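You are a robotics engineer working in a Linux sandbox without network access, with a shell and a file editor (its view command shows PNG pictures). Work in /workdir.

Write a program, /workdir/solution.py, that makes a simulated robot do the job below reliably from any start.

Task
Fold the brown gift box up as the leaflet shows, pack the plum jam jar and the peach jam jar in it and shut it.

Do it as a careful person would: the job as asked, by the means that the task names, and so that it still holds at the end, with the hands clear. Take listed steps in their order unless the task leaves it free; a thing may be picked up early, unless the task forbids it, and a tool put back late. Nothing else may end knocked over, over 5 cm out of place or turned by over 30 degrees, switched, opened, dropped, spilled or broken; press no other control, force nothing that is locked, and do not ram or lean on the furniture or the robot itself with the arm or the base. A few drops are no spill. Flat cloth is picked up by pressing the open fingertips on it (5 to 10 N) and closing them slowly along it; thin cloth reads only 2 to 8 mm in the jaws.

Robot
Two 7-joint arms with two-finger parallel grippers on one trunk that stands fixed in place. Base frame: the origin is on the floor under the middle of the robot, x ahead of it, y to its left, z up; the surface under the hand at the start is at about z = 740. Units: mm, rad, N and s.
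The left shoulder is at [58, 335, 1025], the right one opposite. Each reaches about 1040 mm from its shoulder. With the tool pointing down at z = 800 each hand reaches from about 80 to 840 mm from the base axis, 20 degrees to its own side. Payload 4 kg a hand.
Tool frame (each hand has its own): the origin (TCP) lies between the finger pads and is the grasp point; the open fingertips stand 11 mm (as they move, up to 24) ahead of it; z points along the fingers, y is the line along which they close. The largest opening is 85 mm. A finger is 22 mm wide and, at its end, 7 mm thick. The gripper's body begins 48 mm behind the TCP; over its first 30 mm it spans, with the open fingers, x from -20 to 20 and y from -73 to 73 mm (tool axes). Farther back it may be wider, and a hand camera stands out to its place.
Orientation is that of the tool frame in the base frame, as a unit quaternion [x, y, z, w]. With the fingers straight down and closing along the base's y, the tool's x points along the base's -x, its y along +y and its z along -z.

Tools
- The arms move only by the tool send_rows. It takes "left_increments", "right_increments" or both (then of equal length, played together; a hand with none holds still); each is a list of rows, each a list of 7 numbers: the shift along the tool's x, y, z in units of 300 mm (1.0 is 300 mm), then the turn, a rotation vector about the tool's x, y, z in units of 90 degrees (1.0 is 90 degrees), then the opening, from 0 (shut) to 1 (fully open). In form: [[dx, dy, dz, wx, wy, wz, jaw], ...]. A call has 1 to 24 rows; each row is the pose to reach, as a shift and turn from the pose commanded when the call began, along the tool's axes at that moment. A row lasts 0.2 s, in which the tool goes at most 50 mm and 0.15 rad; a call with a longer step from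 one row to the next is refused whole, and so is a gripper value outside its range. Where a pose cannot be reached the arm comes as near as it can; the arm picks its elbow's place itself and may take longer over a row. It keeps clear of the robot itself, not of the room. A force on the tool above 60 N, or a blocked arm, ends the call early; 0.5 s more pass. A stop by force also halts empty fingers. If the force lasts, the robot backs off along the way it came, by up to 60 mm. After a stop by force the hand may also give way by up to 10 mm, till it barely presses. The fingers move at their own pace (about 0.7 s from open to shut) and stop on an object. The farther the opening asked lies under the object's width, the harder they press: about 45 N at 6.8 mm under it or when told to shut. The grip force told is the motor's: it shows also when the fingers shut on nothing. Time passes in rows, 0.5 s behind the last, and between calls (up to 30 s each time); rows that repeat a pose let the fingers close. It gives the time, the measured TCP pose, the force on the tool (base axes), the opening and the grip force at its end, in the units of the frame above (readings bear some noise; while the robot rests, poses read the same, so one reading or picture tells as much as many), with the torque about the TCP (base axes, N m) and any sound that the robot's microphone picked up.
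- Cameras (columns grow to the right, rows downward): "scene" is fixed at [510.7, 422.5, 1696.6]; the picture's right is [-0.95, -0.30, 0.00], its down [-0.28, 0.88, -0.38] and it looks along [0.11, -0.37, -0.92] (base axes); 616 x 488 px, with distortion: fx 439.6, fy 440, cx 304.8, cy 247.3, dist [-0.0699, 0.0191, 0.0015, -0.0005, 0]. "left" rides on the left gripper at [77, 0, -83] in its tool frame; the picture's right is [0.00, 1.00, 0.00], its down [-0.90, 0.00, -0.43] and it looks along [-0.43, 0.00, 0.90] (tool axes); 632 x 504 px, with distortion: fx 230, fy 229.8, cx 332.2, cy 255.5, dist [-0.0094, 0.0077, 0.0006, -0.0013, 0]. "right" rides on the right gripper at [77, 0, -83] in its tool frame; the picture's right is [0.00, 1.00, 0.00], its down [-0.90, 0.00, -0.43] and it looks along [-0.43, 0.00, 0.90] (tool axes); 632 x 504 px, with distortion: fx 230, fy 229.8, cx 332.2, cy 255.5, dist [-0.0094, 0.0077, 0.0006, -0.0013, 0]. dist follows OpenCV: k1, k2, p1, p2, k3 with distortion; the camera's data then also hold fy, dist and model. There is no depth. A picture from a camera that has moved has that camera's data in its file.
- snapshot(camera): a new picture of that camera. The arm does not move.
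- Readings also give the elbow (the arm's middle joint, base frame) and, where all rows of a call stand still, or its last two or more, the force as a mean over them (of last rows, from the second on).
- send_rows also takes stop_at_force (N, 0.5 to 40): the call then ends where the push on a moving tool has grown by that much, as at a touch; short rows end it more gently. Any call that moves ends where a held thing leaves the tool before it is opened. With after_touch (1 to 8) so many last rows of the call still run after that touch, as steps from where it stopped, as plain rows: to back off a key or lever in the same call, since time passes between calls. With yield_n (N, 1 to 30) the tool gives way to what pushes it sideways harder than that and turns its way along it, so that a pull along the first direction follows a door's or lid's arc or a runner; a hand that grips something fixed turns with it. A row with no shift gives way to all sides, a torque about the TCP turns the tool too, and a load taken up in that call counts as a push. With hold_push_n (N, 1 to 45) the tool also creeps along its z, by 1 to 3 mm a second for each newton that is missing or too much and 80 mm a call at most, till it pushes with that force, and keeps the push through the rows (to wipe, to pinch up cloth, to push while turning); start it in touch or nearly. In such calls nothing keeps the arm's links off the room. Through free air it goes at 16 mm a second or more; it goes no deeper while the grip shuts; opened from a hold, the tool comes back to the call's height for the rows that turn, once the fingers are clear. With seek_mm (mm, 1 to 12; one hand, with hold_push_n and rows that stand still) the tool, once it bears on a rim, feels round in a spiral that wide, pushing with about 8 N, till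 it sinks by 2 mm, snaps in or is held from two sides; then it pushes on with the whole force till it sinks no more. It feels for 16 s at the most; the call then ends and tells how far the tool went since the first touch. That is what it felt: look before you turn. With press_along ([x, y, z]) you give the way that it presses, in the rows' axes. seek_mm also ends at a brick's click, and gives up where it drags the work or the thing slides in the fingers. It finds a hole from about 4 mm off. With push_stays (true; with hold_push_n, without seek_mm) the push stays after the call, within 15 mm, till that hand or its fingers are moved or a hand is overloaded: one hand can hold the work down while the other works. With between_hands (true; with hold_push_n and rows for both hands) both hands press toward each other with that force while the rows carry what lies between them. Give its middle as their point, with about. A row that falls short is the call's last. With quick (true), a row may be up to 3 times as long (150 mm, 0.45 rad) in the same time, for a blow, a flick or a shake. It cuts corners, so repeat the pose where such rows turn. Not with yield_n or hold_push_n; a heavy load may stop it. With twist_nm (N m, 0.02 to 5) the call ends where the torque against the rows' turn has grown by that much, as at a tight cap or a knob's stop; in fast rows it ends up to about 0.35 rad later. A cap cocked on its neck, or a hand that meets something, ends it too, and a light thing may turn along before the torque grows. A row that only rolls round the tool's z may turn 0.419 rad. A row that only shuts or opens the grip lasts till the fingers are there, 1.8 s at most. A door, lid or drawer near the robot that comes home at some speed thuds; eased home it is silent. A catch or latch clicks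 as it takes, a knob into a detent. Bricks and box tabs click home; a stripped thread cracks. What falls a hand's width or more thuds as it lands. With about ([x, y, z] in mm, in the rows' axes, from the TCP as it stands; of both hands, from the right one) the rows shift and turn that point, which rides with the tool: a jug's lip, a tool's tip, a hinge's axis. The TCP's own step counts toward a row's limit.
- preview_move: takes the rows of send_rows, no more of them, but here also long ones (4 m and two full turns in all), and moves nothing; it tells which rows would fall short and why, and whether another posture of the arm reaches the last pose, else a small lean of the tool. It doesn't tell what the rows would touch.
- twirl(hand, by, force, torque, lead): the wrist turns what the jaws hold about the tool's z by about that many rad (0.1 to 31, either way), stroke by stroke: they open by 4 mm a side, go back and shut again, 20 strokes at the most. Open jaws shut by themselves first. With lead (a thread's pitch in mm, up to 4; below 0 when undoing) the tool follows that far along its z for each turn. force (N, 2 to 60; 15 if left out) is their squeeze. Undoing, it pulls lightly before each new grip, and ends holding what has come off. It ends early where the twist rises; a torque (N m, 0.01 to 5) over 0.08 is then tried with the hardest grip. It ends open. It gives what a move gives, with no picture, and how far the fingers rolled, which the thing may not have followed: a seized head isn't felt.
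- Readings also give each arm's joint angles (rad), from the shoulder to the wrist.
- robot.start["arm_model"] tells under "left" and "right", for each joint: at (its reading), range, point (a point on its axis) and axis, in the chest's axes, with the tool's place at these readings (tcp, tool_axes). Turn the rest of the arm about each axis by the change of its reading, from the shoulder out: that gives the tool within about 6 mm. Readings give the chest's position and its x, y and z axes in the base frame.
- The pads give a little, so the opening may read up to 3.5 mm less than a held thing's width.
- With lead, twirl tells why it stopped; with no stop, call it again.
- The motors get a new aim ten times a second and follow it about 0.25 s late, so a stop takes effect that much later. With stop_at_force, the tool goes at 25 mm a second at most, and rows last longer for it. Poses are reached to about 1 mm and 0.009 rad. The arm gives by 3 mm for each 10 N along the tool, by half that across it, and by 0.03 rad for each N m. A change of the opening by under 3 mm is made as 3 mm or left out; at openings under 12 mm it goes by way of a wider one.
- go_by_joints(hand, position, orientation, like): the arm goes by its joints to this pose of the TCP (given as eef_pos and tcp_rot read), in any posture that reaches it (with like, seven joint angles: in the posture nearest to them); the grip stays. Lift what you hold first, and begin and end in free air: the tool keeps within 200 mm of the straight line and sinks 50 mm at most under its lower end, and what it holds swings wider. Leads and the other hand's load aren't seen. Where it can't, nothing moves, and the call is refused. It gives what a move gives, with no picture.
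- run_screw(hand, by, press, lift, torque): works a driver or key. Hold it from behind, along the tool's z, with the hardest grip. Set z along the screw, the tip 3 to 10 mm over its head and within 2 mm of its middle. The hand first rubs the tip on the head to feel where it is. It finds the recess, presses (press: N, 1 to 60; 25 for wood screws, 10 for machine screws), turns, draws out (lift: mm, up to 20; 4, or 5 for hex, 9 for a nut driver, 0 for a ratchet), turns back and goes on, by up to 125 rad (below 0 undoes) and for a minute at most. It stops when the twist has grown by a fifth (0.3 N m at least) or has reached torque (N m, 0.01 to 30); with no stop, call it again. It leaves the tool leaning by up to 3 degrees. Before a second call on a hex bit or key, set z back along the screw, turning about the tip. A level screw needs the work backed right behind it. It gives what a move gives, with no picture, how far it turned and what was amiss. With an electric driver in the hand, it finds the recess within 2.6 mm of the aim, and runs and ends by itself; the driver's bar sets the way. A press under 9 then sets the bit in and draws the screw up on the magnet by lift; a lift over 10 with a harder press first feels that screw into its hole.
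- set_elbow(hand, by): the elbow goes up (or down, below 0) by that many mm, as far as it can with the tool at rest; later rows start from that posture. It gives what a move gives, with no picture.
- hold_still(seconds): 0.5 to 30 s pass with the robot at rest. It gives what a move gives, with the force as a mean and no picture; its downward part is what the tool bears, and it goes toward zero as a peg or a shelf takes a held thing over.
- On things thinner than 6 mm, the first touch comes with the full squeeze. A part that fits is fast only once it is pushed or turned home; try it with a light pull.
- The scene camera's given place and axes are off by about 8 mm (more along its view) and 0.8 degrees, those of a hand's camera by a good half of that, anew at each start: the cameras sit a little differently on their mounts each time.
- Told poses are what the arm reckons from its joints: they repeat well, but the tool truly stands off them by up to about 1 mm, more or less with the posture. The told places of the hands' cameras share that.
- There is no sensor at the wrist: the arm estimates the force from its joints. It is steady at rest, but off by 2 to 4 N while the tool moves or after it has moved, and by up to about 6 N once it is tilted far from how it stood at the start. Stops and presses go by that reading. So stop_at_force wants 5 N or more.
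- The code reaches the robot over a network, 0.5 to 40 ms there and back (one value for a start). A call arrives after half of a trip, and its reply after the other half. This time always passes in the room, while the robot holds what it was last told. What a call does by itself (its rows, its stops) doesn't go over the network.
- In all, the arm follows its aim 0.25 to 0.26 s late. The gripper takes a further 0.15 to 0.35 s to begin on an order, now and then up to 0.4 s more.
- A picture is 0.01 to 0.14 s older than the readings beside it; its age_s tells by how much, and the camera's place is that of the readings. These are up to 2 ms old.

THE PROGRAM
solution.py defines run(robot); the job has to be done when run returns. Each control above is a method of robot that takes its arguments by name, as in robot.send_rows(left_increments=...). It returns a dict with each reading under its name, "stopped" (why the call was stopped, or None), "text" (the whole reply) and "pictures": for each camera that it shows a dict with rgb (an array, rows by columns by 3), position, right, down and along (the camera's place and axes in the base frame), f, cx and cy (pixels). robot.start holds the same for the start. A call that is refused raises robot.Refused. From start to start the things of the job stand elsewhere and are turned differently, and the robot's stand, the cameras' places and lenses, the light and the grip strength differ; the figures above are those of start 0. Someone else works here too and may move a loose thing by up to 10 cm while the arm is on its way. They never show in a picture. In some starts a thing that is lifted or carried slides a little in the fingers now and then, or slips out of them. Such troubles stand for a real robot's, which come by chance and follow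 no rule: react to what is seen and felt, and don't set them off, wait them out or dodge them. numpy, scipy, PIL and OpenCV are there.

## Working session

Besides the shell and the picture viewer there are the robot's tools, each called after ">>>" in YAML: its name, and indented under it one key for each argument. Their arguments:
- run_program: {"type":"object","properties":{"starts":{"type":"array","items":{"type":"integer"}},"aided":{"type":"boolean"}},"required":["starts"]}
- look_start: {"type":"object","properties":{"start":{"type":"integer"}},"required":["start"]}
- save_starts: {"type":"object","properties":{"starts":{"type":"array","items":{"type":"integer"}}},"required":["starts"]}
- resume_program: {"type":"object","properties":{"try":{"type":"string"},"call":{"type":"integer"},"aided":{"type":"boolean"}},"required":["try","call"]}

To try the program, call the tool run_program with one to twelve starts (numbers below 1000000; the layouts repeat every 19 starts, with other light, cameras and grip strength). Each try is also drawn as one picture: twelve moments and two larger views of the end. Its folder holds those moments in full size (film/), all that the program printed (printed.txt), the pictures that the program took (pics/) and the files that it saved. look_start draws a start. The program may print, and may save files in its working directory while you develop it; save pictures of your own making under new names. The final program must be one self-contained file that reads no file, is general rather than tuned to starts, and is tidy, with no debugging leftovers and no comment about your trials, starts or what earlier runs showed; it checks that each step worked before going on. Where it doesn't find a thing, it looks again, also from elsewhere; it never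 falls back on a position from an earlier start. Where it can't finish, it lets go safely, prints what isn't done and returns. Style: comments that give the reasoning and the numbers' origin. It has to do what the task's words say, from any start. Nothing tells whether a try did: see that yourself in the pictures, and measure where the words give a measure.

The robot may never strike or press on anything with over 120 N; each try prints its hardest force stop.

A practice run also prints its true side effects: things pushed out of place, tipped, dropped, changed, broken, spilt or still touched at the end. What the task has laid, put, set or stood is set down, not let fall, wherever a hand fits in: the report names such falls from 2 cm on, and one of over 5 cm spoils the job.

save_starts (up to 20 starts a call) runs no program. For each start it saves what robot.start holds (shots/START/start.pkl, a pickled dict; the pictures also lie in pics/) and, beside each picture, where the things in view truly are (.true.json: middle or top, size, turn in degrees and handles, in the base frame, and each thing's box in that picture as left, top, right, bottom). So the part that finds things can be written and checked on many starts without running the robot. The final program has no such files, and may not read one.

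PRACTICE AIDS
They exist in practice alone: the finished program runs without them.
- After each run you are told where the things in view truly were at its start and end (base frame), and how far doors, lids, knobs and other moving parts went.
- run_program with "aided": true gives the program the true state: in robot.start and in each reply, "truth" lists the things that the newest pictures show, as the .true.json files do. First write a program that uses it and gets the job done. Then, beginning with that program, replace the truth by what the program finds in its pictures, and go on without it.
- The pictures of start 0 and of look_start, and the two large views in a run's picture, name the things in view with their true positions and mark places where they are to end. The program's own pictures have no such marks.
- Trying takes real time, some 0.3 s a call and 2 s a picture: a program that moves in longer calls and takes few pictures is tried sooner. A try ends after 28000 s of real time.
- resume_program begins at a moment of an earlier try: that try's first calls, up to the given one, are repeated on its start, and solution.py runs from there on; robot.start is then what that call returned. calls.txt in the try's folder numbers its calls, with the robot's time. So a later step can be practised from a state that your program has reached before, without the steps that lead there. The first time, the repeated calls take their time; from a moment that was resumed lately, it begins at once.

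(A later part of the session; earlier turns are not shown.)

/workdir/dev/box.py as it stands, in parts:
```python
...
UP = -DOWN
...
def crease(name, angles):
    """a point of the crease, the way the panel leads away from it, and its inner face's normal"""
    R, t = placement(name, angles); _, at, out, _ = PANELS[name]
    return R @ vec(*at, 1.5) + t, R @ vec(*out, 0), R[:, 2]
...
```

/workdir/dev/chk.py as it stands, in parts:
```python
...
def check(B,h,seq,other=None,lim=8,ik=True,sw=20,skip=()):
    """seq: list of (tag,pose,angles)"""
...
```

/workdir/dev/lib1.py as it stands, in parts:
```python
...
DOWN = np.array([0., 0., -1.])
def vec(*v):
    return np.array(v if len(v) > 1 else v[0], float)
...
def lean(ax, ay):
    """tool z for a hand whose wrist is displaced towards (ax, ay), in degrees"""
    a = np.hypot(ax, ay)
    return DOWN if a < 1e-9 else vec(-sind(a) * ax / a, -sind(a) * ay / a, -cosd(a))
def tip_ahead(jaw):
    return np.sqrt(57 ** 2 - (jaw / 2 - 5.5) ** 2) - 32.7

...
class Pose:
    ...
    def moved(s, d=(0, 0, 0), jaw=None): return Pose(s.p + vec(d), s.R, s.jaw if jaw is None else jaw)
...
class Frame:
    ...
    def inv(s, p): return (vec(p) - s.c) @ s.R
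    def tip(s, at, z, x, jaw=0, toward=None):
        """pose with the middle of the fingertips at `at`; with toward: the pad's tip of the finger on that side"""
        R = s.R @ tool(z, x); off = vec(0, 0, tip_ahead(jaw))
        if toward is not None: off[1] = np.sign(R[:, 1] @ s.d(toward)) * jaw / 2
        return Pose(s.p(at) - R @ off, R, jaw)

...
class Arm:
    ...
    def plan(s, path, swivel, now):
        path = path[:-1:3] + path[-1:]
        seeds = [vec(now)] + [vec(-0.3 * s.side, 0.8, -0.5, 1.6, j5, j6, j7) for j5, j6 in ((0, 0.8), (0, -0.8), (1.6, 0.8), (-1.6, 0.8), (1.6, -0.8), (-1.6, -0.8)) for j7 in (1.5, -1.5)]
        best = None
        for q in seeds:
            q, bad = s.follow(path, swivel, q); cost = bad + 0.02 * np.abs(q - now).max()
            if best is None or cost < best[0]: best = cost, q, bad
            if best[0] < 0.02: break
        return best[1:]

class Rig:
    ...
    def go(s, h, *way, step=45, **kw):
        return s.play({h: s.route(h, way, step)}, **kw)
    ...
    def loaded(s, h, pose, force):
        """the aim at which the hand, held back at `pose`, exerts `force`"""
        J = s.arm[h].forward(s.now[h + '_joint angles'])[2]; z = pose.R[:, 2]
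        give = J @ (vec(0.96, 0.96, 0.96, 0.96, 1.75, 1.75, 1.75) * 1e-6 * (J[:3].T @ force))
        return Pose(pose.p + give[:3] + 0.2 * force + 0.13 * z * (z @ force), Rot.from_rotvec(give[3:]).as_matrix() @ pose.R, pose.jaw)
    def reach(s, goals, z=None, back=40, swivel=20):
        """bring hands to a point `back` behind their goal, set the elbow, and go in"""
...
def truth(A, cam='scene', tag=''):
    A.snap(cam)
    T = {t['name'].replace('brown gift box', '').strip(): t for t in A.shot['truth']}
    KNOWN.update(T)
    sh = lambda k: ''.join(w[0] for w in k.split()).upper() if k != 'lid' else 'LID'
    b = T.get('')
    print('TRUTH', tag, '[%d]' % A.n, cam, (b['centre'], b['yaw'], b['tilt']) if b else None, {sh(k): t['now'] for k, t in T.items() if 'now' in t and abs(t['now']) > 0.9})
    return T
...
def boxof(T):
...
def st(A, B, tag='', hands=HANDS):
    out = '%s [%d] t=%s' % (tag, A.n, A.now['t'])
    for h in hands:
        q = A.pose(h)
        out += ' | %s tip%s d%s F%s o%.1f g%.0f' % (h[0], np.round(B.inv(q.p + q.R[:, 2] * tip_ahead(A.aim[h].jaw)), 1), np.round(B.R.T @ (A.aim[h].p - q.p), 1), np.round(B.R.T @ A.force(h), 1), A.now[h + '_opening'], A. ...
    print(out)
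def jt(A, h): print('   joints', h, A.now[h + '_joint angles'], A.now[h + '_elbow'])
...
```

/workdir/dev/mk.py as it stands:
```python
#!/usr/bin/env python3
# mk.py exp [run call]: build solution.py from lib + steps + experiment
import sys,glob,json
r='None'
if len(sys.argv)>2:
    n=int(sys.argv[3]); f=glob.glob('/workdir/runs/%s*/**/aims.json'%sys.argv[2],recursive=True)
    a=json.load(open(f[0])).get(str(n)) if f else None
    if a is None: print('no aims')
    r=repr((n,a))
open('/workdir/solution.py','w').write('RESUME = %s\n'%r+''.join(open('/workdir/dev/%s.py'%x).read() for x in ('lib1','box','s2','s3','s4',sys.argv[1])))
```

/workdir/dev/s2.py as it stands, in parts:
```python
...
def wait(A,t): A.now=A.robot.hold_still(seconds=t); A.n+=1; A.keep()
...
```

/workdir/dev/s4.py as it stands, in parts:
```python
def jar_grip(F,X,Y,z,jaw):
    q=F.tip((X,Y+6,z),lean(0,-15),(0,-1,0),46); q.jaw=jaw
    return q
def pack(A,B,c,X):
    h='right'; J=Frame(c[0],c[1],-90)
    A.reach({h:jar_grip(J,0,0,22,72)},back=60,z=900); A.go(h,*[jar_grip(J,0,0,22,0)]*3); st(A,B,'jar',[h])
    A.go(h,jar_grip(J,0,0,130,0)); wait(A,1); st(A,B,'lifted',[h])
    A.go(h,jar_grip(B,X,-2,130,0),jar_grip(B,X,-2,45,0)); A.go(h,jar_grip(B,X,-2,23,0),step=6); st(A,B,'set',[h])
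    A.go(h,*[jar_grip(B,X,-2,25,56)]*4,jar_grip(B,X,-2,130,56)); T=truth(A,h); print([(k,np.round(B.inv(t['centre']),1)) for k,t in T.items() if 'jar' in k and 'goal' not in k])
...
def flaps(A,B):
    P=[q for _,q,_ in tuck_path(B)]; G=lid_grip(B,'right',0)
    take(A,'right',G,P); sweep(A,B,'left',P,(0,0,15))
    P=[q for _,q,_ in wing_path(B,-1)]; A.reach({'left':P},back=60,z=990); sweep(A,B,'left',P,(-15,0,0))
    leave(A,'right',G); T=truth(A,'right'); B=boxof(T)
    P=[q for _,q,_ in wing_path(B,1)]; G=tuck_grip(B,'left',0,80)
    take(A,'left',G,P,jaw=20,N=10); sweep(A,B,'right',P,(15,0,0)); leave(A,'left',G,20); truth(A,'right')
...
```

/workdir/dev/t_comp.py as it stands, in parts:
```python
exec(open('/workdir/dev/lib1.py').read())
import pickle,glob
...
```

```bash
cd /workdir; cat dev/chk.py dev/t2.py dev/vis.py dev/m.py dev/last.sh; ls runs | tail -12; ls runs/033*/; sed -n 195,240p runs/033*/calls.txt | cut -c1-160
```

```text
# offline clearance / reach checks
RESUME=None
for _f in ('lib1','box'): exec(open('/workdir/dev/%s.py'%_f).read())
from scipy.spatial import cKDTree
def _grid(x,y,z,d=4):
    g=[np.linspace(a,b,max(2,int(abs(b-a)/d)+1)) for a,b in (x,y,z)]
    P=np.stack(np.meshgrid(*g,indexing='ij'),-1); m=np.zeros(P.shape[:3],bool)
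    m[[0,-1]]=1; m[:,[0,-1]]=1; m[:,:,[0,-1]]=1; return P[m]
def gripper(jaw):
    t=tip_ahead(jaw); j=jaw/2; out={}
    for sg,n in ((1,'f+'),(-1,'f-')):
        P=np.vstack([_grid((-11,11),(j,j+6.5),(t-37,t),3),_grid((-7,7),(j+6.5,j+12),(t-38,t-8),3)]); out[n]=P*[1,sg,1]
    L=[]
    def bar(a,b,w):
        for f in np.linspace(0,1,14):
            for x in np.linspace(-w,w,7): L.append((x,*(np.array(a)*(1-f)+np.array(b)*f)))
    k=(62+11*jaw/85,-64+4*jaw/85)
    bar((j+12,t-38),(j+25,t-47),14); bar((j+25,t-47),k,14); bar(k,(38,-92),14); bar((j+2,t-42),(12,-80),20); bar((j+14,t-42),(24,-80),20)
    L=np.array(L); out['link']=np.vstack([L,L*[1,-1,1]])
    a=np.linspace(0,2*np.pi,40)[:-1]; C=lambda r,zs: np.array([(r*np.cos(u),r*np.sin(u),z) for z in zs for u in a])
    out['body']=np.vstack([_grid((-20,20),(-30,30),(-78,-48)),C(38,np.arange(-135,-75,6)),C(46,np.arange(-330,-135,10))])
    out['cam']=np.vstack([_grid((38,92),(-30,30),(-131,-84),6),_grid((-55,-30),(-25,25),(-131,-86),6),_grid((46,75),(-45,45),(-190,-140),8)])
    return out
def cloud(q): return {k:P@q.R.T+q.p for k,P in gripper(max(q.jaw,0)).items()}
def pdist(P,name,ang):
    R,t=placement(name,ang); Q=(P-t)@R; poly=np.array(PANELS[name][3],float)
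    a=poly; e=np.roll(poly,-1,0)-poly; d=Q[:,None,:2]-a
    u=np.clip((d*e).sum(-1)/(e*e).sum(-1),0,1); dist=np.linalg.norm(d-u[...,None]*e,axis=-1).min(1)
    cr=e[:,0]*d[...,1]-e[:,1]*d[...,0]; ins=(cr>=0).all(1)|(cr<=0).all(1)
    dz=np.abs(Q[:,2]-1.5)-1.5
    return np.where(ins,dz,np.hypot(dist,np.maximum(dz,0)))
ARM={h:Arm(DEVSTART,h) for h in HANDS}
def check(B,h,seq,other=None,lim=8,ik=True,sw=20,skip=()):
    """seq: list of (tag,pose,angles)"""
    q=None
    tree=cKDTree(np.vstack(list(cloud(other).values()))) if other else None
    for tag,p,ang in seq:
        C=cloud(p); s=[]
        for k,P in C.items():
            Q=(P-B.c)@B.R
            if Q[:,2].min()<lim and k[0]!='f': s.append('%s/table %.0f'%(k,Q[:,2].min()))
            for n in PANELS:
                if n in skip: continue
                d=pdist(Q,n,ang).min()
                if d<(lim if k[0]!='f' else 3): s.append('%s/%s %.1f'%(k,n if isinstance(n,str) else n[0]+'LR'[n[1]>0],d))
        if tree is not None: s.append('other %.0f'%min(tree.query(P)[0].min() for P in C.values()))
        if ik:
            if q is None: q,miss=ARM[h].posture(p,sw)
            else: q,miss,_=ARM[h].solve(p,sw,q)
            P=ARM[h].forward(q)[3]
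            s.insert(0,'%s q%s sw%.0f w%s'%('MISS %.0f'%miss if miss>1 else '',np.round(q,1),np.degrees(ARM[h].swivel(P)),np.round(P[5]).astype(int)))
        print(tag,'|',' | '.join(s))
def grip(B,name,ang,d,along,beta,jaw,up):
    H,o,n=crease(name,ang); 
    R,_=placement(name,ang); U=R@vec(up)
    q=B.tip(H+d*o+along*U,-(cosd(beta)*o+sind(beta)*U),-sind(beta)*o+cosd(beta)*U,max(jaw,3)); q.jaw=jaw
    return q
exec(open('/workdir/dev/chk.py').read()); exec(open('/workdir/dev/s3.py').read()); exec(open('/workdir/dev/s4.py').read())
TRAY={'front':90,'back':89.5,**{(k,s):90 for k in ('wing','front ear','back ear','outer','top','inner') for s in (-1,1)}}
for B in (Frame(506,229,-88.6),):
    check(B,'left',[((r,round(straddle(B,*r).jaw)),straddle(B,*r),{**TRAY,'lid':max(0,r[0]),'tuck':r[1]}) for r in SHUT],lim=6)
import cv2,numpy as np,json,glob,os,sys
def load(png):
    c=json.load(open(png[:-4]+'.json')); c['rgb']=cv2.imread(png)[:,:,::-1].copy()
    for k in ('position','right','down','along','dist'): c[k]=np.array(c[k],float)
    return c
def project(c,P):
    d=np.asarray(P,float)-c['position']
    z=d@c['along']; x=d@c['right']/z; y=d@c['down']/z
    k1,k2,p1,p2,k3=c['dist']; r2=x*x+y*y; g=1+k1*r2+k2*r2*r2
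    return np.stack([c['f']*(x*g+2*p1*x*y+p2*(r2+2*x*x))+c['cx'],c['fy']*(y*g+p1*(r2+2*y*y)+2*p2*x*y)+c['cy']],-1)
def rect(c,C,yaw,z=743,xr=(-240,240),yr=(-130,290),s=2):
    X,Y=np.meshgrid(np.arange(xr[0],xr[1],1/s),np.arange(yr[1],yr[0],-1/s))
    a=np.radians(yaw)
    P=np.stack([C[0]+X*np.cos(a)-Y*np.sin(a),C[1]+X*np.sin(a)+Y*np.cos(a),X*0+z],-1)
    uv=project(c,P).astype(np.float32)
    return cv2.remap(c['rgb'],uv[...,0],uv[...,1],cv2.INTER_CUBIC)
def montage(files,out,cols=3,scale=1.0,flip=True):
    ims=[]
    for f in files:
        im=cv2.imread(f)
        if flip and ('left' in os.path.basename(f) or 'right' in os.path.basename(f)): im=im[::-1,::-1].copy()
        im=cv2.resize(im,(int(632*scale),int(504*scale)),interpolation=cv2.INTER_AREA if scale<1 else cv2.INTER_CUBIC)
        cv2.putText(im,os.path.basename(f)[:-4],(5,20),0,0.6,(0,0,255),2); ims.append(im)
    while len(ims)%cols: ims.append(ims[0]*0)
    cv2.imwrite(out,np.vstack([np.hstack(ims[i:i+cols]) for i in range(0,len(ims),cols)]))
import sys; sys.path.insert(0,'/workdir/dev')
from vis import *
import argparse
ap=argparse.ArgumentParser(); ap.add_argument('-r',default=None); ap.add_argument('-s',type=float,default=0.75); ap.add_argument('-c',type=int,default=3); ap.add_argument('-f',action='store_true'); ap.add_argument('-o',default='a'); ap.add_argument('sel',nargs='*')
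a=ap.parse_args()
d=sorted(glob.glob('/workdir/runs/*'))[-1] if a.r is None else glob.glob('/workdir/runs/%s*'%a.r)[0]
fs=sorted(glob.glob(d+('/film/*.png' if a.f else '/pics/*.png')))
if not a.f: fs=[f for f in fs if not os.path.basename(f).startswith('000')]
if a.sel:
    out=[]
    for s in a.sel:
        out+= eval('fs[%s]'%s) if ':' in s else [fs[int(s)]]
    fs=out
print(d,[os.path.basename(f) for f in fs])
montage(fs,'/workdir/view/%s.png'%a.o,a.c,a.s)
#!/bin/bash
d=$(ls -d /workdir/runs/* | sort | tail -1); echo $d; grep -v "NOTE.*stopped in row\|^STOPPED" $d/printed.txt | sed 's/stopped in row.*/STOP/' | cut -c1-${1:-260}
024_start3
025_start3
026_start3
027_start3
028_start3
029_start3
030_start3
031_start3
032_start3
033_start3
034_start3
035_start3
aims.json
calls.txt
film
film.png
pics
printed.txt
solution.py
195 369.1 s send_rows
196 371.0 s send_rows
197 371.1 s snapshot
198 371.1 s snapshot
199 375.5 s send_rows
200 380.4 s go_by_joints
201 382.5 s send_rows
202 384.6 s send_rows
203 388.5 s send_rows
204 395.1 s hold_still
205 395.1 s snapshot
206 398.2 s send_rows
207 398.3 s snapshot
208 401.9 s send_rows
209 414.6 s go_by_joints
210 416.1 s send_rows
211 420.0 s send_rows
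212 426.6 s hold_still
213 426.6 s snapshot
214 429.2 s send_rows
215 429.2 s snapshot
216 431.6 s send_rows
217 431.6 s snapshot
218 436.0 s send_rows
219 448.8 s go_by_joints
220 450.1 s send_rows
221 452.3 s send_rows
222 456.8 s send_rows
223 463.3 s hold_still
224 463.4 s snapshot
225 466.7 s send_rows
226 466.8 s snapshot
227 469.1 s send_rows
228 469.1 s snapshot
```

View /workdir/start0/pics/000_scene.png

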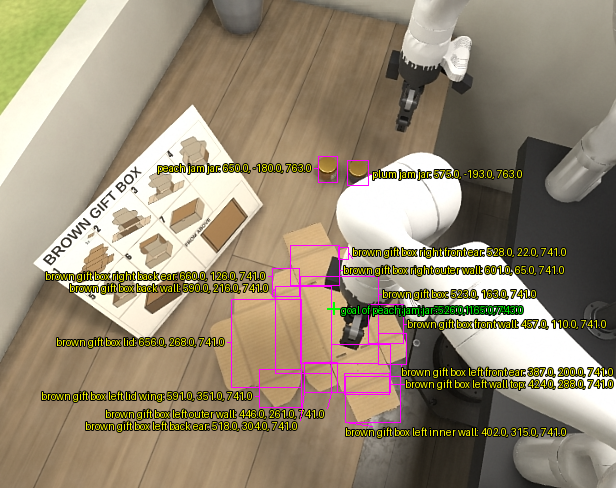

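```bash
cd /workdir; grep -v NOTE runs/033*/printed.txt | cut -c1-330 | tail -40; python3 dev/m.py -r 033 -s 0.8 -- -6:
```

```text
jar [182] t=345.8 | r tip[399.7  88.6  19.3] d[0.5 0.1 0.3] F[1.1 1.  0.3] o47.9 g33
lifted [184] t=348.5 | r tip[399.7  88.4 127.1] d[0.5 0.3 0.5] F[-0.3 -2.4 -1.9] o47.9 g32
set [186] t=353.1 | r tip[-33.5   5.   21.9] d[ 0.6 -0.3 -1.3] F[ 1.4 -0.1  3.2] o47.9 g33
TRUTH  [188] right ([497.0, 235.0, 742.0], -94.0, 0) {'LWT': 92.7, 'LIW': 86.6, 'LOW': 89.6, 'FW': 90.4, 'BW': 89.2, 'RWT': 94.9, 'RIW': 85.5, 'ROW': 89.6}
[('plum jam jar', array([-34.4,  -1.1,  26. ])), ('peach jam jar', array([419.2, 170.6,  23. ]))]
jar [191] t=362.0 | r tip[418.6 177.4  19. ] d[ 0.1 -0.3  0.6] F[0.1 0.3 0.7] o47.9 g32
lifted [193] t=364.7 | r tip[418.1 177.1 126.8] d[0.6 0.1 0.8] F[-0.3 -0.8 -1.8] o47.9 g32
set [195] t=369.1 | r tip[32.4  5.3 21.6] d[ 0.6 -0.6 -1. ] F[ 0.2 -0.1  2.5] o47.9 g33
TRUTH  [197] right ([506.0, 229.0, 741.0], -88.0, 0) {'LID': -1.5, 'RWT': 93.7, 'FW': 90.4, 'RIW': 85.7, 'ROW': 89.6, 'BW': 89.2, 'RBE': 89.5, 'LWT': 92.7, 'LIW': 86.6}
[('plum jam jar', array([-33.8,   3.9,  26. ])), ('peach jam jar', array([31.8, -1.3, 26. ]))]
TRUTH  [198] right ([506.0, 229.0, 741.0], -88.0, 0) {'LID': -1.5, 'RWT': 93.7, 'FW': 90.4, 'RIW': 85.7, 'ROW': 89.6, 'BW': 89.2, 'RBE': 89.5, 'LWT': 92.7, 'LIW': 86.6}
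[506.02720888 229.23876229 740.        ] -88.21851380201075
   from left [ 0.387  0.6    0.627  1.213 -0.515  1.464  0.188] 0.0
   jump left like [-0.22  0.62 -0.52  1.18  0.13  1.37 -0.27] 0 got [-0.22, 0.618, -0.529, 1.18, 0.131, 1.37, -0.271] t 380.4 [-0.2 -0.5 -0.2]
   joints left [-0.202, 0.66, -0.508, 1.302, 0.143, 1.208, -0.283] [309.0, 388.0, 1359.1]
   joints right [0.183, 0.984, -0.351, 1.44, -1.169, 0.763, 2.161] [405.0, -272.0, 1258.9]
max [204] t=395.1 | l tip[  0.5  26.  147.2] d[-0.4  0.9 -3.3] F[-0.  -0.9  6.7] o0.0 g23 | r tip[ 68.   56.2 132.6] d[  2.3  -1.2 -12.2] F[-0.7  1.7 14.2] o3.0 g27
TRUTH max [205] left ([504.0, 229.0, 742.0], -88.0, 0) {'TF': 142.2, 'RWT': 93.7, 'RBE': 89.5, 'RIW': 85.7, 'ROW': 89.6, 'LWT': 92.7, 'BW': 89.9, 'FW': 90.4, 'LIW': 86.6}
TRUTH free [207] left ([505.0, 229.0, 741.0], -88.0, 0) {'TF': 83.9, 'RWT': 93.7, 'RBE': 89.5, 'RIW': 85.7, 'ROW': 89.6, 'BW': 90.0, 'FW': 90.4, 'LWT': 92.7, 'LIW': 86.6}
   from left [-1.005  1.407 -1.264  1.086  0.211  1.424  1.707] 0.0
   jump left like [-0.74  1.1  -0.37  1.1   2.57 -1.53 -0.93] 0 got [-0.714, 1.098, -0.3, 1.098, 2.517, -1.557, -0.895] t 414.6 [ 0.1  0.1 -1. ]
   joints left [-0.654, 1.096, -0.302, 1.229, 2.477, -1.414, -0.845] [353.2, 562.1, 1218.9]
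   joints right [0.18, 0.988, -0.356, 1.44, -1.171, 0.764, 2.166] [406.1, -273.2, 1257.9]
max [212] t=426.6 | l tip[-56.5  34.2 112.5] d[0.5 0.1 0.2] F[-2.6  1.1  3.7] o0.0 g23 | r tip[ 68.6  56.6 132.4] d[  1.7  -1.5 -12. ] F[ 0.3  1.5 14.8] o3.0 g28
TRUTH max [213] left ([506.0, 229.0, 742.0], -89.0, 0) {'LLW': 152.2, 'LWT': 92.7, 'LID': -1.0, 'TF': 83.9, 'LIW': 86.6, 'LOW': 89.6, 'RWT': 93.7, 'RBE': 89.5, 'BW': 89.9, 'RIW': 85.7, 'ROW': 89.6}
TRUTH free [215] left ([506.0, 229.0, 741.0], -89.0, 0) {'TF': 83.9, 'RWT': 93.7, 'RBE': 89.5, 'LLW': 89.3, 'RIW': 85.7, 'ROW': 89.6, 'LWT': 92.7, 'RFE': 89.5, 'BW': 89.9, 'LOW': 89.6}
TRUTH  [217] right ([506.0, 229.0, 741.0], -89.0, 0) {'LLW': 89.3, 'LWT': 92.7, 'RWT': 93.7, 'TF': 83.9, 'RBE': 89.5, 'LOW': 89.6, 'LIW': 86.6, 'ROW': 89.6, 'RIW': 85.7, 'RFE': 89.5}
   from right [ 0.052  0.97  -0.293  1.408 -1.089  0.918  2.164] 0.0
   jump right like [-0.    0.99 -0.4   1.41  2.14 -0.86 -1.02] 0 got [0.019, 0.981, -0.356, 1.41, 2.096, -0.885, -1.0] t 448.8 [ 0.1 -0.2  0.4]
   joints right [0.112, 1.054, -0.363, 1.36, 2.051, -0.806, -0.986] [423.0, -295.0, 1233.9]
   joints left [-0.696, 1.103, -0.152, 1.682, 2.035, -1.578, -2.129] [344.0, 575.0, 1216.0]
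max [223] t=463.3 | l tip[-46.6  20.7 174.9] d[-0.1 -0.5 -4.3] F[-0.5  4.1 11.8] o3.0 g28 | r tip[ 56.7  34.2 113.4] d[-0.6  0.1 -0.6] F[ 0.6 -0.4  1.2] o0.0 g27
TRUTH max [224] right ([506.0, 229.0, 741.0], -88.0, 0) {'RLW': 149.2, 'LLW': 89.3, 'RWT': 93.7, 'TF': 81.5, 'LID': -1.1, 'RIW': 85.7, 'RBE': 89.5, 'ROW': 89.6, 'RFE': 89.5, 'LWT': 92.7, 'BW': 89.8, 'FW': 90.4}
TRUTH free [226] right ([506.0, 229.0, 741.0], -89.0, 0) {'LLW': 89.3, 'TF': 81.3, 'LWT': 92.7, 'RLW': 87.5, 'RWT': 93.7, 'LIW': 86.6, 'LOW': 89.6, 'LBE': 89.5, 'LFE': 89.5, 'ROW': 89.6, 'BW': 89.8}
TRUTH  [228] right ([506.0, 229.0, 741.0], -89.0, 0) {'LLW': 89.3, 'RLW': 87.5, 'LWT': 92.7, 'RWT': 93.7, 'TF': 80.1, 'LOW': 89.6, 'LIW': 86.6, 'LBE': 89.5, 'LFE': 89.5, 'ROW': 89.6, 'RIW': 85.7}
/workdir/runs/033_start3 ['260_left.png', '262_left.png', '264_right.png', '272_right.png', '274_right.png', '276_right.png']
```

View /workdir/view/a.png

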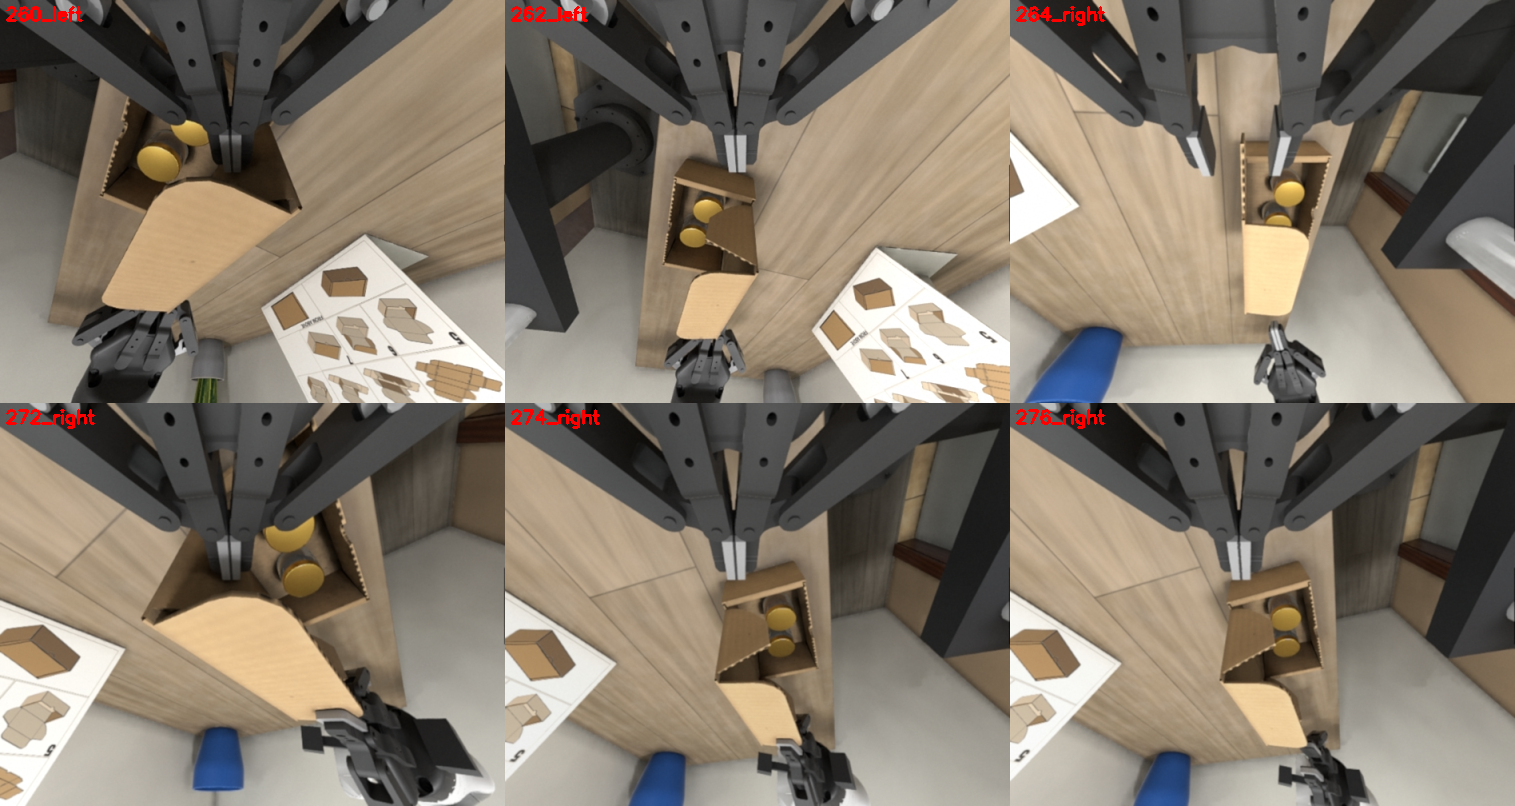

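```bash
cd /workdir; python3 - <<'E'
import re
s=open('dev/lib1.py').read()
s=s.replace("for j5, j6 in ((0, 0.8), (0, -0.8), (1.6, 0.8), (-1.6, 0.8), (1.6, -0.8), (-1.6, -0.8)) for j7 in (1.5, -1.5)]","for j5, j6 in ((0, 1.2), (-0.8 * s.side, 1.2)) for j7 in (1.5, -1.5)]")
s=s.replace("cost = bad + 0.02 * np.abs(q - now).max()","cost = bad + 0.02 * np.abs(q - now).max() + (q[5] < 0)")
s=s.replace("if best[0] < 0.02: break","if best[0] < 0.05: break")
open('dev/lib1.py','w').write(s)
s=open('dev/s4.py').read()
s=s.replace("A.go(h,jar_grip(B,X,-2,130,0),jar_grip(B,X,-2,45,0))","A.go(h,jar_grip(B,200,-15,130,0),jar_grip(B,X,-6,130,0),jar_grip(B,X,-2,45,0))")
s+='''
def saddle(B,lid,tuck,jaw=44,t=0,dmax=34,back=89.5,X=0):
    """open fingers astride the corner of lid and tuck flap"""
    a={'back':back,'lid':lid,'tuck':tuck}; _,o,n=crease('lid',a); C,u,m=crease('tuck',a)
    z=lean(0,t); y=np.cross((1,0,0),z); y*=np.sign(y[1])
    front=C-1.5*m
    d=min(dmax,(-1.5-(front+jaw*y-C)@n)/(u@n))
    return B.tip(front+d*u+vec(X,0,0),z,(1,0,0),jaw,toward=(0,-1,0))
def on_lid(B,lid,s,jaw,back=89.5,X=0):
    H,o,n=crease('lid',{'back':back,'lid':lid})
    return B.tip(H+s*o-1.5*n+vec(X,0,0),DOWN,(1,0,0),jaw,toward=(0,1,0))
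SADDLE=[(0,70),(0,80),(3,88),(8,96),(15,104),(22,112),(30,118),(38,118),(46,118),(52,118),(58,118),(62,116),(65,114)]
'''
open('dev/s4.py','w').write(s)
E
cat > dev/t3.py <<'E'
exec(open('/workdir/dev/chk.py').read()); exec(open('/workdir/dev/s3.py').read()); exec(open('/workdir/dev/s4.py').read())
TRAY={'front':90,'back':89.5,**{(k,s):90 for k in ('wing','front ear','back ear','outer','top','inner') for s in (-1,1)}}
B=Frame(500,232,-92)
for r in SADDLE:
    q=saddle(B,*r); f=B.inv(q.p+q.R[:,2]*tip_ahead(44)); C,u,m=crease('tuck',{**TRAY,'lid':r[0],'tuck':r[1]})
    print(r,np.round(f+vec(0,-22,0),1),np.round(f+vec(0,22,0),1),np.round(C+55.5*u,1))
check(B,'left',[(r,saddle(B,*r),{**TRAY,'lid':max(0,r[0]),'tuck':r[1]}) for r in SADDLE],lim=6)
for r in ((65,62,44),(66,62,54),(67,62,64),(68,62,74),(70,64,85),(80,66,85),(90,68,85)):
    check(B,'left',[(r,on_lid(B,*r),{**TRAY,'lid':r[0],'tuck':min(114,178-r[0])})],lim=6)
E
python3 dev/t3.py
```

```text
(0, 70) [ -0.   24.1 182.3] [ -0.   68.1 182.3] [  0.    3.5 188.4]
(0, 80) [  0.   22.3 176.7] [  0.   66.3 176.7] [  0.    0.9 179.1]
(3, 88) [  0.   16.  170.1] [  0.   60.  170.1] [  0.   -5.5 168.4]
(8, 96) [  0.    7.5 161.6] [  0.   51.5 161.6] [  0.  -13.1 155.1]
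(15, 104) [  0.   -2.2 150.8] [  0.   41.8 150.8] [  0.  -20.4 139.2]
(22, 112) [  0.   -9.4 139.4] [  0.   34.6 139.4] [  0.  -24.  123.5]
(30, 118) [  0.  -16.4 127.6] [  0.   27.6 127.6] [  0.  -26.7 108.6]
(38, 118) [  0.  -24.5 117.1] [  0.   19.5 117.1] [  0.  -32.1  96.9]
(46, 118) [ -0.  -30.6 107.1] [ -0.   13.4 107.1] [  0.  -35.7  84.5]
(52, 118) [  0.  -33.9 101.8] [  0.   10.1 101.8] [  0.  -37.3  75. ]
(58, 118) [  0.  -37.   96.6] [ 0.   7.  96.6] [  0.  -37.9  65.3]
(62, 116) [  0.  -39.7  93.5] [ 0.   4.3 93.5] [  0.  -39.7  58.9]
(65, 114) [  0.  -41.8  91.1] [ 0.   2.2 91.1] [  0.  -41.2  54. ]
(0, 70) |  q[-0.1  0.6 -0.6  1.5  0.3  1.2  1.1] sw20 w[ 546  231 1254] | f+/tuck -1.1
(0, 80) |  q[-0.1  0.6 -0.6  1.5  0.3  1.2  1.1] sw20 w[ 544  231 1248] | f+/tuck -1.2
(3, 88) |  q[-0.1  0.6 -0.6  1.5  0.3  1.1  1.1] sw20 w[ 538  231 1241] | f+/tuck 0.0
(8, 96) |  q[-0.2  0.6 -0.6  1.6  0.4  1.1  1.1] sw20 w[ 530  231 1233] | f+/tuck -0.0
(15, 104) |  q[-0.2  0.6 -0.6  1.6  0.4  1.   1.1] sw20 w[ 520  231 1222] | f+/tuck -0.0
(22, 112) |  q[-0.2  0.6 -0.6  1.7  0.4  1.   1.1] sw20 w[ 513  232 1211] | f+/tuck -0.0
(30, 118) |  q[-0.2  0.6 -0.6  1.7  0.4  1.   1. ] sw20 w[ 506  232 1199] | f+/tuck -0.0
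(38, 118) |  q[-0.2  0.6 -0.6  1.7  0.4  0.9  1. ] sw20 w[ 498  232 1188] | f+/tuck -0.0 | f-/lid 2.7
(46, 118) |  q[-0.2  0.6 -0.6  1.8  0.4  0.9  1. ] sw20 w[ 491  232 1178] | f+/tuck 0.0 | f-/lid -0.0
(52, 118) |  q[-0.2  0.6 -0.6  1.8  0.4  0.9  1. ] sw20 w[ 488  233 1173] | f+/tuck -0.0 | f-/lid -0.0
(58, 118) |  q[-0.2  0.6 -0.6  1.8  0.4  0.9  1. ] sw20 w[ 485  233 1168] | f+/lid 2.9 | f+/tuck -0.0 | f-/lid -0.0
(62, 116) |  q[-0.2  0.6 -0.6  1.8  0.4  0.8  1. ] sw20 w[ 482  233 1165] | f+/lid 2.0 | f+/tuck -0.0 | f-/lid -0.0
(65, 114) |  q[-0.2  0.6 -0.6  1.8  0.4  0.8  1. ] sw20 w[ 480  233 1162] | f+/lid 1.8 | f+/tuck -0.0 | f-/lid -0.0
(65, 62, 44) |  q[-0.2  0.6 -0.6  1.8  0.4  0.8  1. ] sw20 w[ 477  233 1164] | f+/tuck 2.8 | f-/lid -0.0
(66, 62, 54) |  q[-0.2  0.6 -0.6  1.9  0.4  0.8  1. ] sw20 w[ 472  233 1161] | f-/lid -0.0
(67, 62, 64) |  q[-0.2  0.6 -0.6  1.9  0.5  0.8  0.9] sw20 w[ 466  233 1158] | f-/lid -0.0
(68, 62, 74) |  q[-0.2  0.6 -0.6  1.9  0.5  0.8  0.9] sw20 w[ 461  234 1154] | f-/lid -0.0
(70, 64, 85) |  q[-0.2  0.6 -0.6  1.9  0.5  0.8  0.9] sw20 w[ 453  234 1148] | f-/lid -0.0
(80, 66, 85) |  q[-0.2  0.6 -0.6  2.   0.5  0.7  0.9] sw20 w[ 448  234 1138] | f-/lid -0.0
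(90, 68, 85) |  q[-0.2  0.6 -0.6  2.   0.5  0.7  0.9] sw20 w[ 444  234 1127] | f-/lid -0.0
```

```bash
cd /workdir; cat > dev/e20.py <<'E'
def shut(A,B,h='left'):
    P=[saddle(B,*r) for r in SADDLE]
    A.reach({h:P},back=30,z=1010); jt(A,h); truth(A,'right')
    for a,b in ((1,4),(4,6),(6,8),(8,10),(10,13)):
        A.go(h,*[q for q in P[a:b] for _ in range(2)],step=8); st(A,B,str(SADDLE[b-1]),[h]); T=truth(A,'right')
        if abs(T['lid']['now']-SADDLE[b-1][0])>15: return
    Q=[on_lid(B,*r) for r in ((65,60,50),(66,61,57),(67,62,64),(68,62,71),(69,63,78),(70,64,85))]
    A.go(h,*[q for q in Q for _ in range(2)]); st(A,B,'open',[h]); truth(A,'right')
    A.go(h,on_lid(B,80,66,85),on_lid(B,86,68,85),step=4); st(A,B,'86',[h]); truth(A,'right')
    q=on_lid(B,90,70,85)
    A.go(h,q,A.loaded(h,q,DOWN*10),step=3); wait(A,1); st(A,B,'90',[h]); truth(A,'right')
    A.go(h,q.moved((0,0,20)),step=4); truth(A,'right'); A.go(h,q.moved((0,0,100))); wait(A,3); truth(A,'right')
def run(robot):
    A=Rig(robot); B=Frame(496.6,234.6,-94.2)
    A.go('left',A.aim['left'].moved((0,160,150))); A.go('right',A.aim['right'].moved((-20,-30,100)))
    pack(A,B,(549,-171),-33); pack(A,B,(636,-196),33)
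    B=boxof(truth(A,'right')); print(B.c,B.yaw)
    flaps(A,B)
    B=boxof(truth(A,'right')); print(B.c,B.yaw)
    A.reach({'right':B.tip((200,-50,70),lean(60,-12),UP)},back=0,z=900)
    shut(A,B)
E
python3 dev/mk.py e20 032 177
```

```text
(no output)
```

>>> resume_program:
  try: "032_start3"
  call: 177
  aided: true

```text
start 3: the program ran to its end; ended at 479 s after 77 calls; force stops 0; side effects: none; picture: runs/036_start3/film.png
truly, at the start (base frame, mm): brown gift box middle [572.0, 196.0, 741.0], turned -90.0 degrees; plum jam jar middle [549.0, -171.0, 763.0], turned -87.0 degrees; brown gift box inside top [576.0, 196.0, 743.0], turned -90.0 degrees; peach jam jar middle [636.0, -196.0, 763.0], turned -86.0 degrees; brown gift box left front ear middle [488.0, 310.0, 741.0], turned to -0.0 degrees (shut 90.0, open 0.0); brown gift box front wall middle [487.0, 197.0, 741.0], turned to 0.0 degrees (shut 90.0, open 0.0); brown gift box left outer wall middle [573.0, 321.0, 741.0], turned to -0.0 degrees (shut 90.0, open 0.0); brown gift box left wall top middle [573.0, 356.0, 741.0], turned to 0.0 degrees (shut 90.0, open 0.0); brown gift box left inner wall middle [573.0, 390.0, 741.0], turned to 0.0 degrees (shut 90.0, open 0.0); brown gift box right inner wall middle [571.0, 2.0, 741.0], turned to 0.0 degrees (shut 90.0, open 0.0); brown gift box right front ear middle [487.0, 83.0, 741.0], turned to -0.0 degrees (shut 90.0, open 0.0); brown gift box left back ear middle [657.0, 310.0, 741.0], turned to 0.0 degrees (shut 90.0, open 0.0); brown gift box back wall middle [658.0, 196.0, 741.0], turned to -0.0 degrees (shut 90.0, open 0.0); brown gift box right wall top middle [571.0, 36.0, 741.0], turned to 0.0 degrees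 (shut 90.0, open 0.0); brown gift box right outer wall middle [571.0, 71.0, 741.0], turned to -0.0 degrees (shut 90.0, open 0.0); brown gift box right back ear middle [656.0, 82.0, 741.0], turned to 0.0 degrees (shut 90.0, open 0.0)
truly, at the end (base frame, mm): brown gift box middle [492.0, 226.0, 741.0], turned -88.0 degrees; plum jam jar middle [491.0, 268.0, 766.0], turned -83.0 degrees; peach jam jar middle [482.0, 201.0, 766.0], turned -89.0 degrees; brown gift box lid middle [492.0, 226.0, 802.0], turned to 91.2 degrees (shut 90.0, open 0.0); brown gift box right wall top middle [495.0, 136.0, 804.0], turned to 93.7 degrees (shut 90.0, open 0.0); brown gift box right front ear middle [464.0, 135.0, 772.0], turned to 89.5 degrees (shut 90.0, open 0.0); brown gift box right outer wall middle [495.0, 133.0, 773.0], turned to 89.6 degrees (shut 90.0, open 0.0); brown gift box front wall middle [438.0, 224.0, 773.0], turned to 89.2 degrees (shut 90.0, open 0.0); brown gift box tuck flap middle [441.0, 224.0, 772.0], turned to 88.4 degrees (shut 90.0, open 0.0); brown gift box right inner wall middle [495.0, 140.0, 773.0], turned to 85.7 degrees (shut 90.0, open 0.0); brown gift box left wall top middle [489.0, 316.0, 804.0], turned to 92.7 degrees (shut 90.0, open 0.0); brown gift box right lid wing middle [496.0, 144.0, 779.0], turned to 89.0 degrees (shut 90.0, open 0.0); brown gift box right back ear middle [524.0, 137.0, 771.0], turned to 89.5 degrees (shut 90.0, open 0.0); brown gift box left lid wing middle [490.0, 308.0, 779.0], turned to 90.4 degrees (shut 90.0, open 0.0); brown gift box left inner wall middle [489.0, 312.0, 773.0], turned to 86.6 degrees (shut 90.0, open 0.0); brown gift box back wall middle [545.0, 228.0, 773.0], turned to 91.2 degrees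 (shut 90.0, open 0.0)
truly, parts that move: brown gift box left front ear turns from 90 (shut) to 0 (open) degrees: -0 at the start, -0 to 89.5 on the way, 89.5 at the end; brown gift box front wall turns from 90 (shut) to 0 (open) degrees: 0 at the start, 0 to 90.4 on the way, 89.2 at the end; brown gift box left outer wall turns from 90 (shut) to 0 (open) degrees: -0 at the start, -0 to 89.6 on the way, 89.6 at the end; brown gift box left wall top turns from 90 (shut) to 0 (open) degrees: 0 at the start, 0 to 92.7 on the way, 92.7 at the end; brown gift box left inner wall turns from 90 (shut) to 0 (open) degrees: 0 at the start, 0 to 86.6 on the way, 86.6 at the end; brown gift box right inner wall turns from 90 (shut) to 0 (open) degrees: 0 at the start, 0 to 85.7 on the way, 85.7 at the end; brown gift box right front ear turns from 90 (shut) to 0 (open) degrees: -0 at the start, -0 to 89.5 on the way, 89.5 at the end; brown gift box left back ear turns from 90 (shut) to 0 (open) degrees: 0 at the start, 0 to 89.5 on the way, 89.5 at the end
59.5 | l tip[  0.7  13.  140.5] d[-0.6 -0.4 -1.1] F[0.2 1.4 8.4] o44.8 g2
TRUTH  [236] right ([505.0, 227.0, 741.0], -89.0, 0) {'TF': 111.2, 'LID': 12.6, 'RLW': 87.3, 'LLW': 90.5, 'RWT': 93.7, 'LWT': 92.7, 'BW': 91.2, 'RFE': 89.5, 'FW': 90.4, 'ROW': 89.6, 'RIW': 85.7, 'LIW': 86.6}
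(38, 118) [237] t=461.3 | l tip[ -0.4  -1.3 118.8] d[ 0.4 -1.1 -1.8] F[-1.3  1.2  9.2] o44.8 g3
TRUTH  [238] right ([505.0, 227.0, 741.0], -89.0, 0) {'TF': 116.9, 'LID': 29.4, 'LLW': 90.5, 'RLW': 87.3, 'RWT': 93.7, 'LWT': 92.7, 'FW': 90.4, 'BW': 91.2, 'RIW': 85.7, 'LIW': 86.6, 'RFE': 89.5, 'ROW': 89.6}
(52, 118) [239] t=462.9 | l tip[ -0.  -11.7 104.4] d[ 0.1 -0.  -2.7] F[-1.4 -1.2 11. ] o44.8 g2
TRUTH  [240] right ([505.0, 227.0, 741.0], -89.0, 0) {'TF': 115.9, 'LID': 45.5, 'LLW': 90.5, 'RLW': 88.0, 'FW': 90.4, 'RWT': 93.7, 'LWT': 92.7, 'BW': 91.2, 'RIW': 85.7, 'LIW': 86.6, 'RFE': 89.5, 'ROW': 89.6}
(65, 114) [241] t=464.7 | l tip[ -0.2 -19.6  92.7] d[ 0.2  0.  -1.6] F[-0.8 -1.4  9.5] o44.8 g3
TRUTH  [242] right ([505.0, 227.0, 741.0], -89.0, 0) {'TF': 112.6, 'LID': 59.5, 'FW': 90.4, 'LLW': 90.5, 'RLW': 88.4, 'RWT': 93.7, 'LWT': 92.7, 'BW': 91.2, 'RIW': 85.7, 'LIW': 86.6, 'RFE': 89.5, 'ROW': 89.6}
open [243] t=467.6 | l tip[  0.  -46.9  88.5] d[ 0.  -0.5 -0.2] F[-1.7  1.8  6.6] o85.1 g0
TRUTH  [244] right ([495.0, 226.0, 741.0], -88.0, 0) {'TF': 106.0, 'LID': 62.6, 'FW': 89.8, 'LLW': 90.4, 'RLW': 88.4, 'LWT': 92.7, 'RWT': 93.7, 'BW': 91.2, 'RFE': 89.5, 'LIW': 86.6, 'RIW': 85.7, 'LOW': 89.6}
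86 [245] t=469.2 | l tip[  0.2 -55.2  71.6] d[-0.1 -0.4 -0.3] F[-0.1  1.9  6.4] o85.1 g0
TRUTH  [246] right ([492.0, 226.0, 741.0], -88.0, 0) {'TF': 96.4, 'LID': 82.7, 'FW': 89.7, 'LLW': 90.4, 'RLW': 88.9, 'LWT': 92.7, 'RWT': 93.7, 'RFE': 89.5, 'LIW': 86.6, 'BW': 91.2, 'RIW': 85.7, 'LOW': 89.6}
90 [248] t=472.2 | l tip[ -0.1 -58.2  63.1] d[-0.5 -1.2 -1.5] F[-1.6  1.5 10. ] o85.1 g0
TRUTH  [249] right ([492.0, 226.0, 741.0], -88.0, 0) {'FW': 89.2, 'TF': 88.3, 'LID': 91.3, 'LLW': 90.4, 'LWT': 92.7, 'RFE': 89.5, 'RLW': 89.0, 'RWT': 93.7, 'LIW': 86.6, 'BW': 91.2, 'RIW': 85.7, 'LOW': 89.6}
TRUTH  [251] right ([492.0, 226.0, 741.0], -88.0, 0) {'LID': 91.2, 'FW': 89.2, 'TF': 88.4, 'LWT': 92.7, 'RWT': 93.7, 'LLW': 90.4, 'RLW': 89.0, 'RFE': 89.5, 'LIW': 86.6, 'BW': 91.2, 'RIW': 85.7, 'LOW': 89.6}
TRUTH  [254] right ([492.0, 226.0, 741.0], -88.0, 0) {'LID': 91.2, 'RWT': 93.7, 'RFE': 89.5, 'ROW': 89.6, 'FW': 89.2, 'TF': 88.4, 'RIW': 85.7, 'LWT': 92.7, 'RLW': 89.0, 'RBE': 89.5, 'LLW': 90.4, 'LIW': 86.6}
```

```bash
cd /workdir; dev/last.sh 170 | grep -v "^TRUTH" | tail -50; python3 dev/m.py -s 0.8 -- -9:
```

```text
/workdir/runs/036_start3
jar [182] t=345.8 | r tip[400.   88.4  19.2] d[0.2 0.2 0.4] F[1.1 1.  0.3] o47.9 g32
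lifted [184] t=348.5 | r tip[399.7  88.4 127.3] d[0.5 0.3 0.3] F[-0.3 -2.4 -1.9] o47.9 g32
set [186] t=353.3 | r tip[-33.3   5.   21.7] d[ 0.4 -0.3 -1.1] F[ 0.2 -0.4  2.6] o47.9 g32
[('plum jam jar', array([-34.4,  -1.1,  26. ])), ('peach jam jar', array([419.2, 170.6,  23. ]))]
jar [191] t=362.5 | r tip[418.5 177.9  20.2] d[ 0.2 -0.7 -0.6] F[ 0.6 -1.2  2.7] o47.9 g33
lifted [193] t=365.1 | r tip[418.4 177.1 128. ] d[ 0.3  0.  -0.4] F[-0.2  0.1 -1.5] o47.9 g32
set [195] t=369.8 | r tip[33.1  5.5 22.9] d[-0.1 -0.9 -2.3] F[ 0.8 -0.3  2.3] o47.9 g33
[('plum jam jar', array([-32.8,   4. ,  26. ])), ('peach jam jar', array([32.8, -1.2, 26. ]))]
[505. 227. 740.] -88.83473222791238
   from left [ 0.391  0.6    0.625  1.215 -0.515  1.463  0.197] 0.0
   jump left like [-0.21  0.62 -0.52  1.18  0.13  1.37 -0.26] 0 got [-0.216, 0.62, -0.536, 1.178, 0.136, 1.372, -0.271] t 380.1 [ 0.1 -0.5 -0.2]
   joints left [-0.199, 0.661, -0.515, 1.302, 0.15, 1.208, -0.286] [308.8, 387.1, 1359.2]
   joints right [0.227, 0.963, -0.26, 1.466, -1.267, 0.808, 2.217] [397.1, -258.1, 1265.9]
max [204] t=394.1 | l tip[  0.6  26.1 146.8] d[-0.5  0.8 -2.9] F[-0.1 -0.8  8. ] o0.0 g23 | r tip[ 67.4  56.7 132.1] d[  2.9  -1.7 -11.9] F[-0.   2.5 15. ] o3.0 g28
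   from left [-0.995  1.405 -1.267  1.077  0.216  1.436  1.709] 0.3
   jump left like [-0.74  1.11 -0.37  1.09 -0.57  1.54  2.21] 0 got [-0.745, 1.112, -0.393, 1.094, -0.555, 1.529, 2.203] t 405.3 [ 0.  -0.4  0.6]
   joints left [-0.7, 1.117, -0.415, 1.225, -0.576, 1.374, 2.239] [345.0, 576.9, 1211.0]
   joints right [0.225, 0.967, -0.262, 1.463, -1.267, 0.813, 2.22] [398.1, -258.1, 1265.1]
max [212] t=417.1 | l tip[-56.4  33.8 113.3] d[ 0.5  0.5 -0.5] F[-1.4  0.7  3.6] o0.0 g23 | r tip[ 67.9  56.7 132. ] d[  2.4  -1.6 -11.8] F[-0.7  1.5 15.5] o2.7 g28
   joints right [0.168, 1.028, -0.246, 1.381, -1.199, 0.866, 2.21] [415.0, -276.2, 1243.0]
   joints left [-0.745, 1.114, -0.234, 1.682, -1.065, 1.52, 0.979] [332.9, 589.9, 1211.8]
max [222] t=442.0 | l tip[-46.5  21.  175. ] d[-0.3 -0.6 -4.5] F[-0.2  3.3 10.7] o3.0 g28 | r tip[ 56.4  33.9 112.4] d[-0.4  0.3  0.4] F[ 0.4 -0.1  0.5] o0.0 g26
[504.66666667 227.33333333 740.        ] -89.06793501559915
   joints left [-0.232, 0.661, -0.752, 1.445, 0.461, 1.216, 0.979] [306.7, 395.9, 1359.0]
(8, 96) [233] t=457.7 | l tip[ -0.1  29.7 161.4] d[ 0.2 -0.2  0.2] F[-0.4  1.8  5.1] o44.1 g0
(22, 112) [235] t=459.5 | l tip[  0.7  13.  140.5] d[-0.6 -0.4 -1.1] F[0.2 1.4 8.4] o44.8 g2
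(38, 118) [237] t=461.3 | l tip[ -0.4  -1.3 118.8] d[ 0.4 -1.1 -1.8] F[-1.3  1.2  9.2] o44.8 g3
(52, 118) [239] t=462.9 | l tip[ -0.  -11.7 104.4] d[ 0.1 -0.  -2.7] F[-1.4 -1.2 11. ] o44.8 g2
(65, 114) [241] t=464.7 | l tip[ -0.2 -19.6  92.7] d[ 0.2  0.  -1.6] F[-0.8 -1.4  9.5] o44.8 g3
open [243] t=467.6 | l tip[  0.  -46.9  88.5] d[ 0.  -0.5 -0.2] F[-1.7  1.8  6.6] o85.1 g0
86 [245] t=469.2 | l tip[  0.2 -55.2  71.6] d[-0.1 -0.4 -0.3] F[-0.1  1.9  6.4] o85.1 g0
90 [248] t=472.2 | l tip[ -0.1 -58.2  63.1] d[-0.5 -1.2 -1.5] F[-1.6  1.5 10. ] o85.1 g0
/workdir/runs/036_start3 ['285_right.png', '287_right.png', '289_right.png', '291_right.png', '293_right.png', '296_right.png', '299_right.png', '301_right.png', '304_right.png']
```

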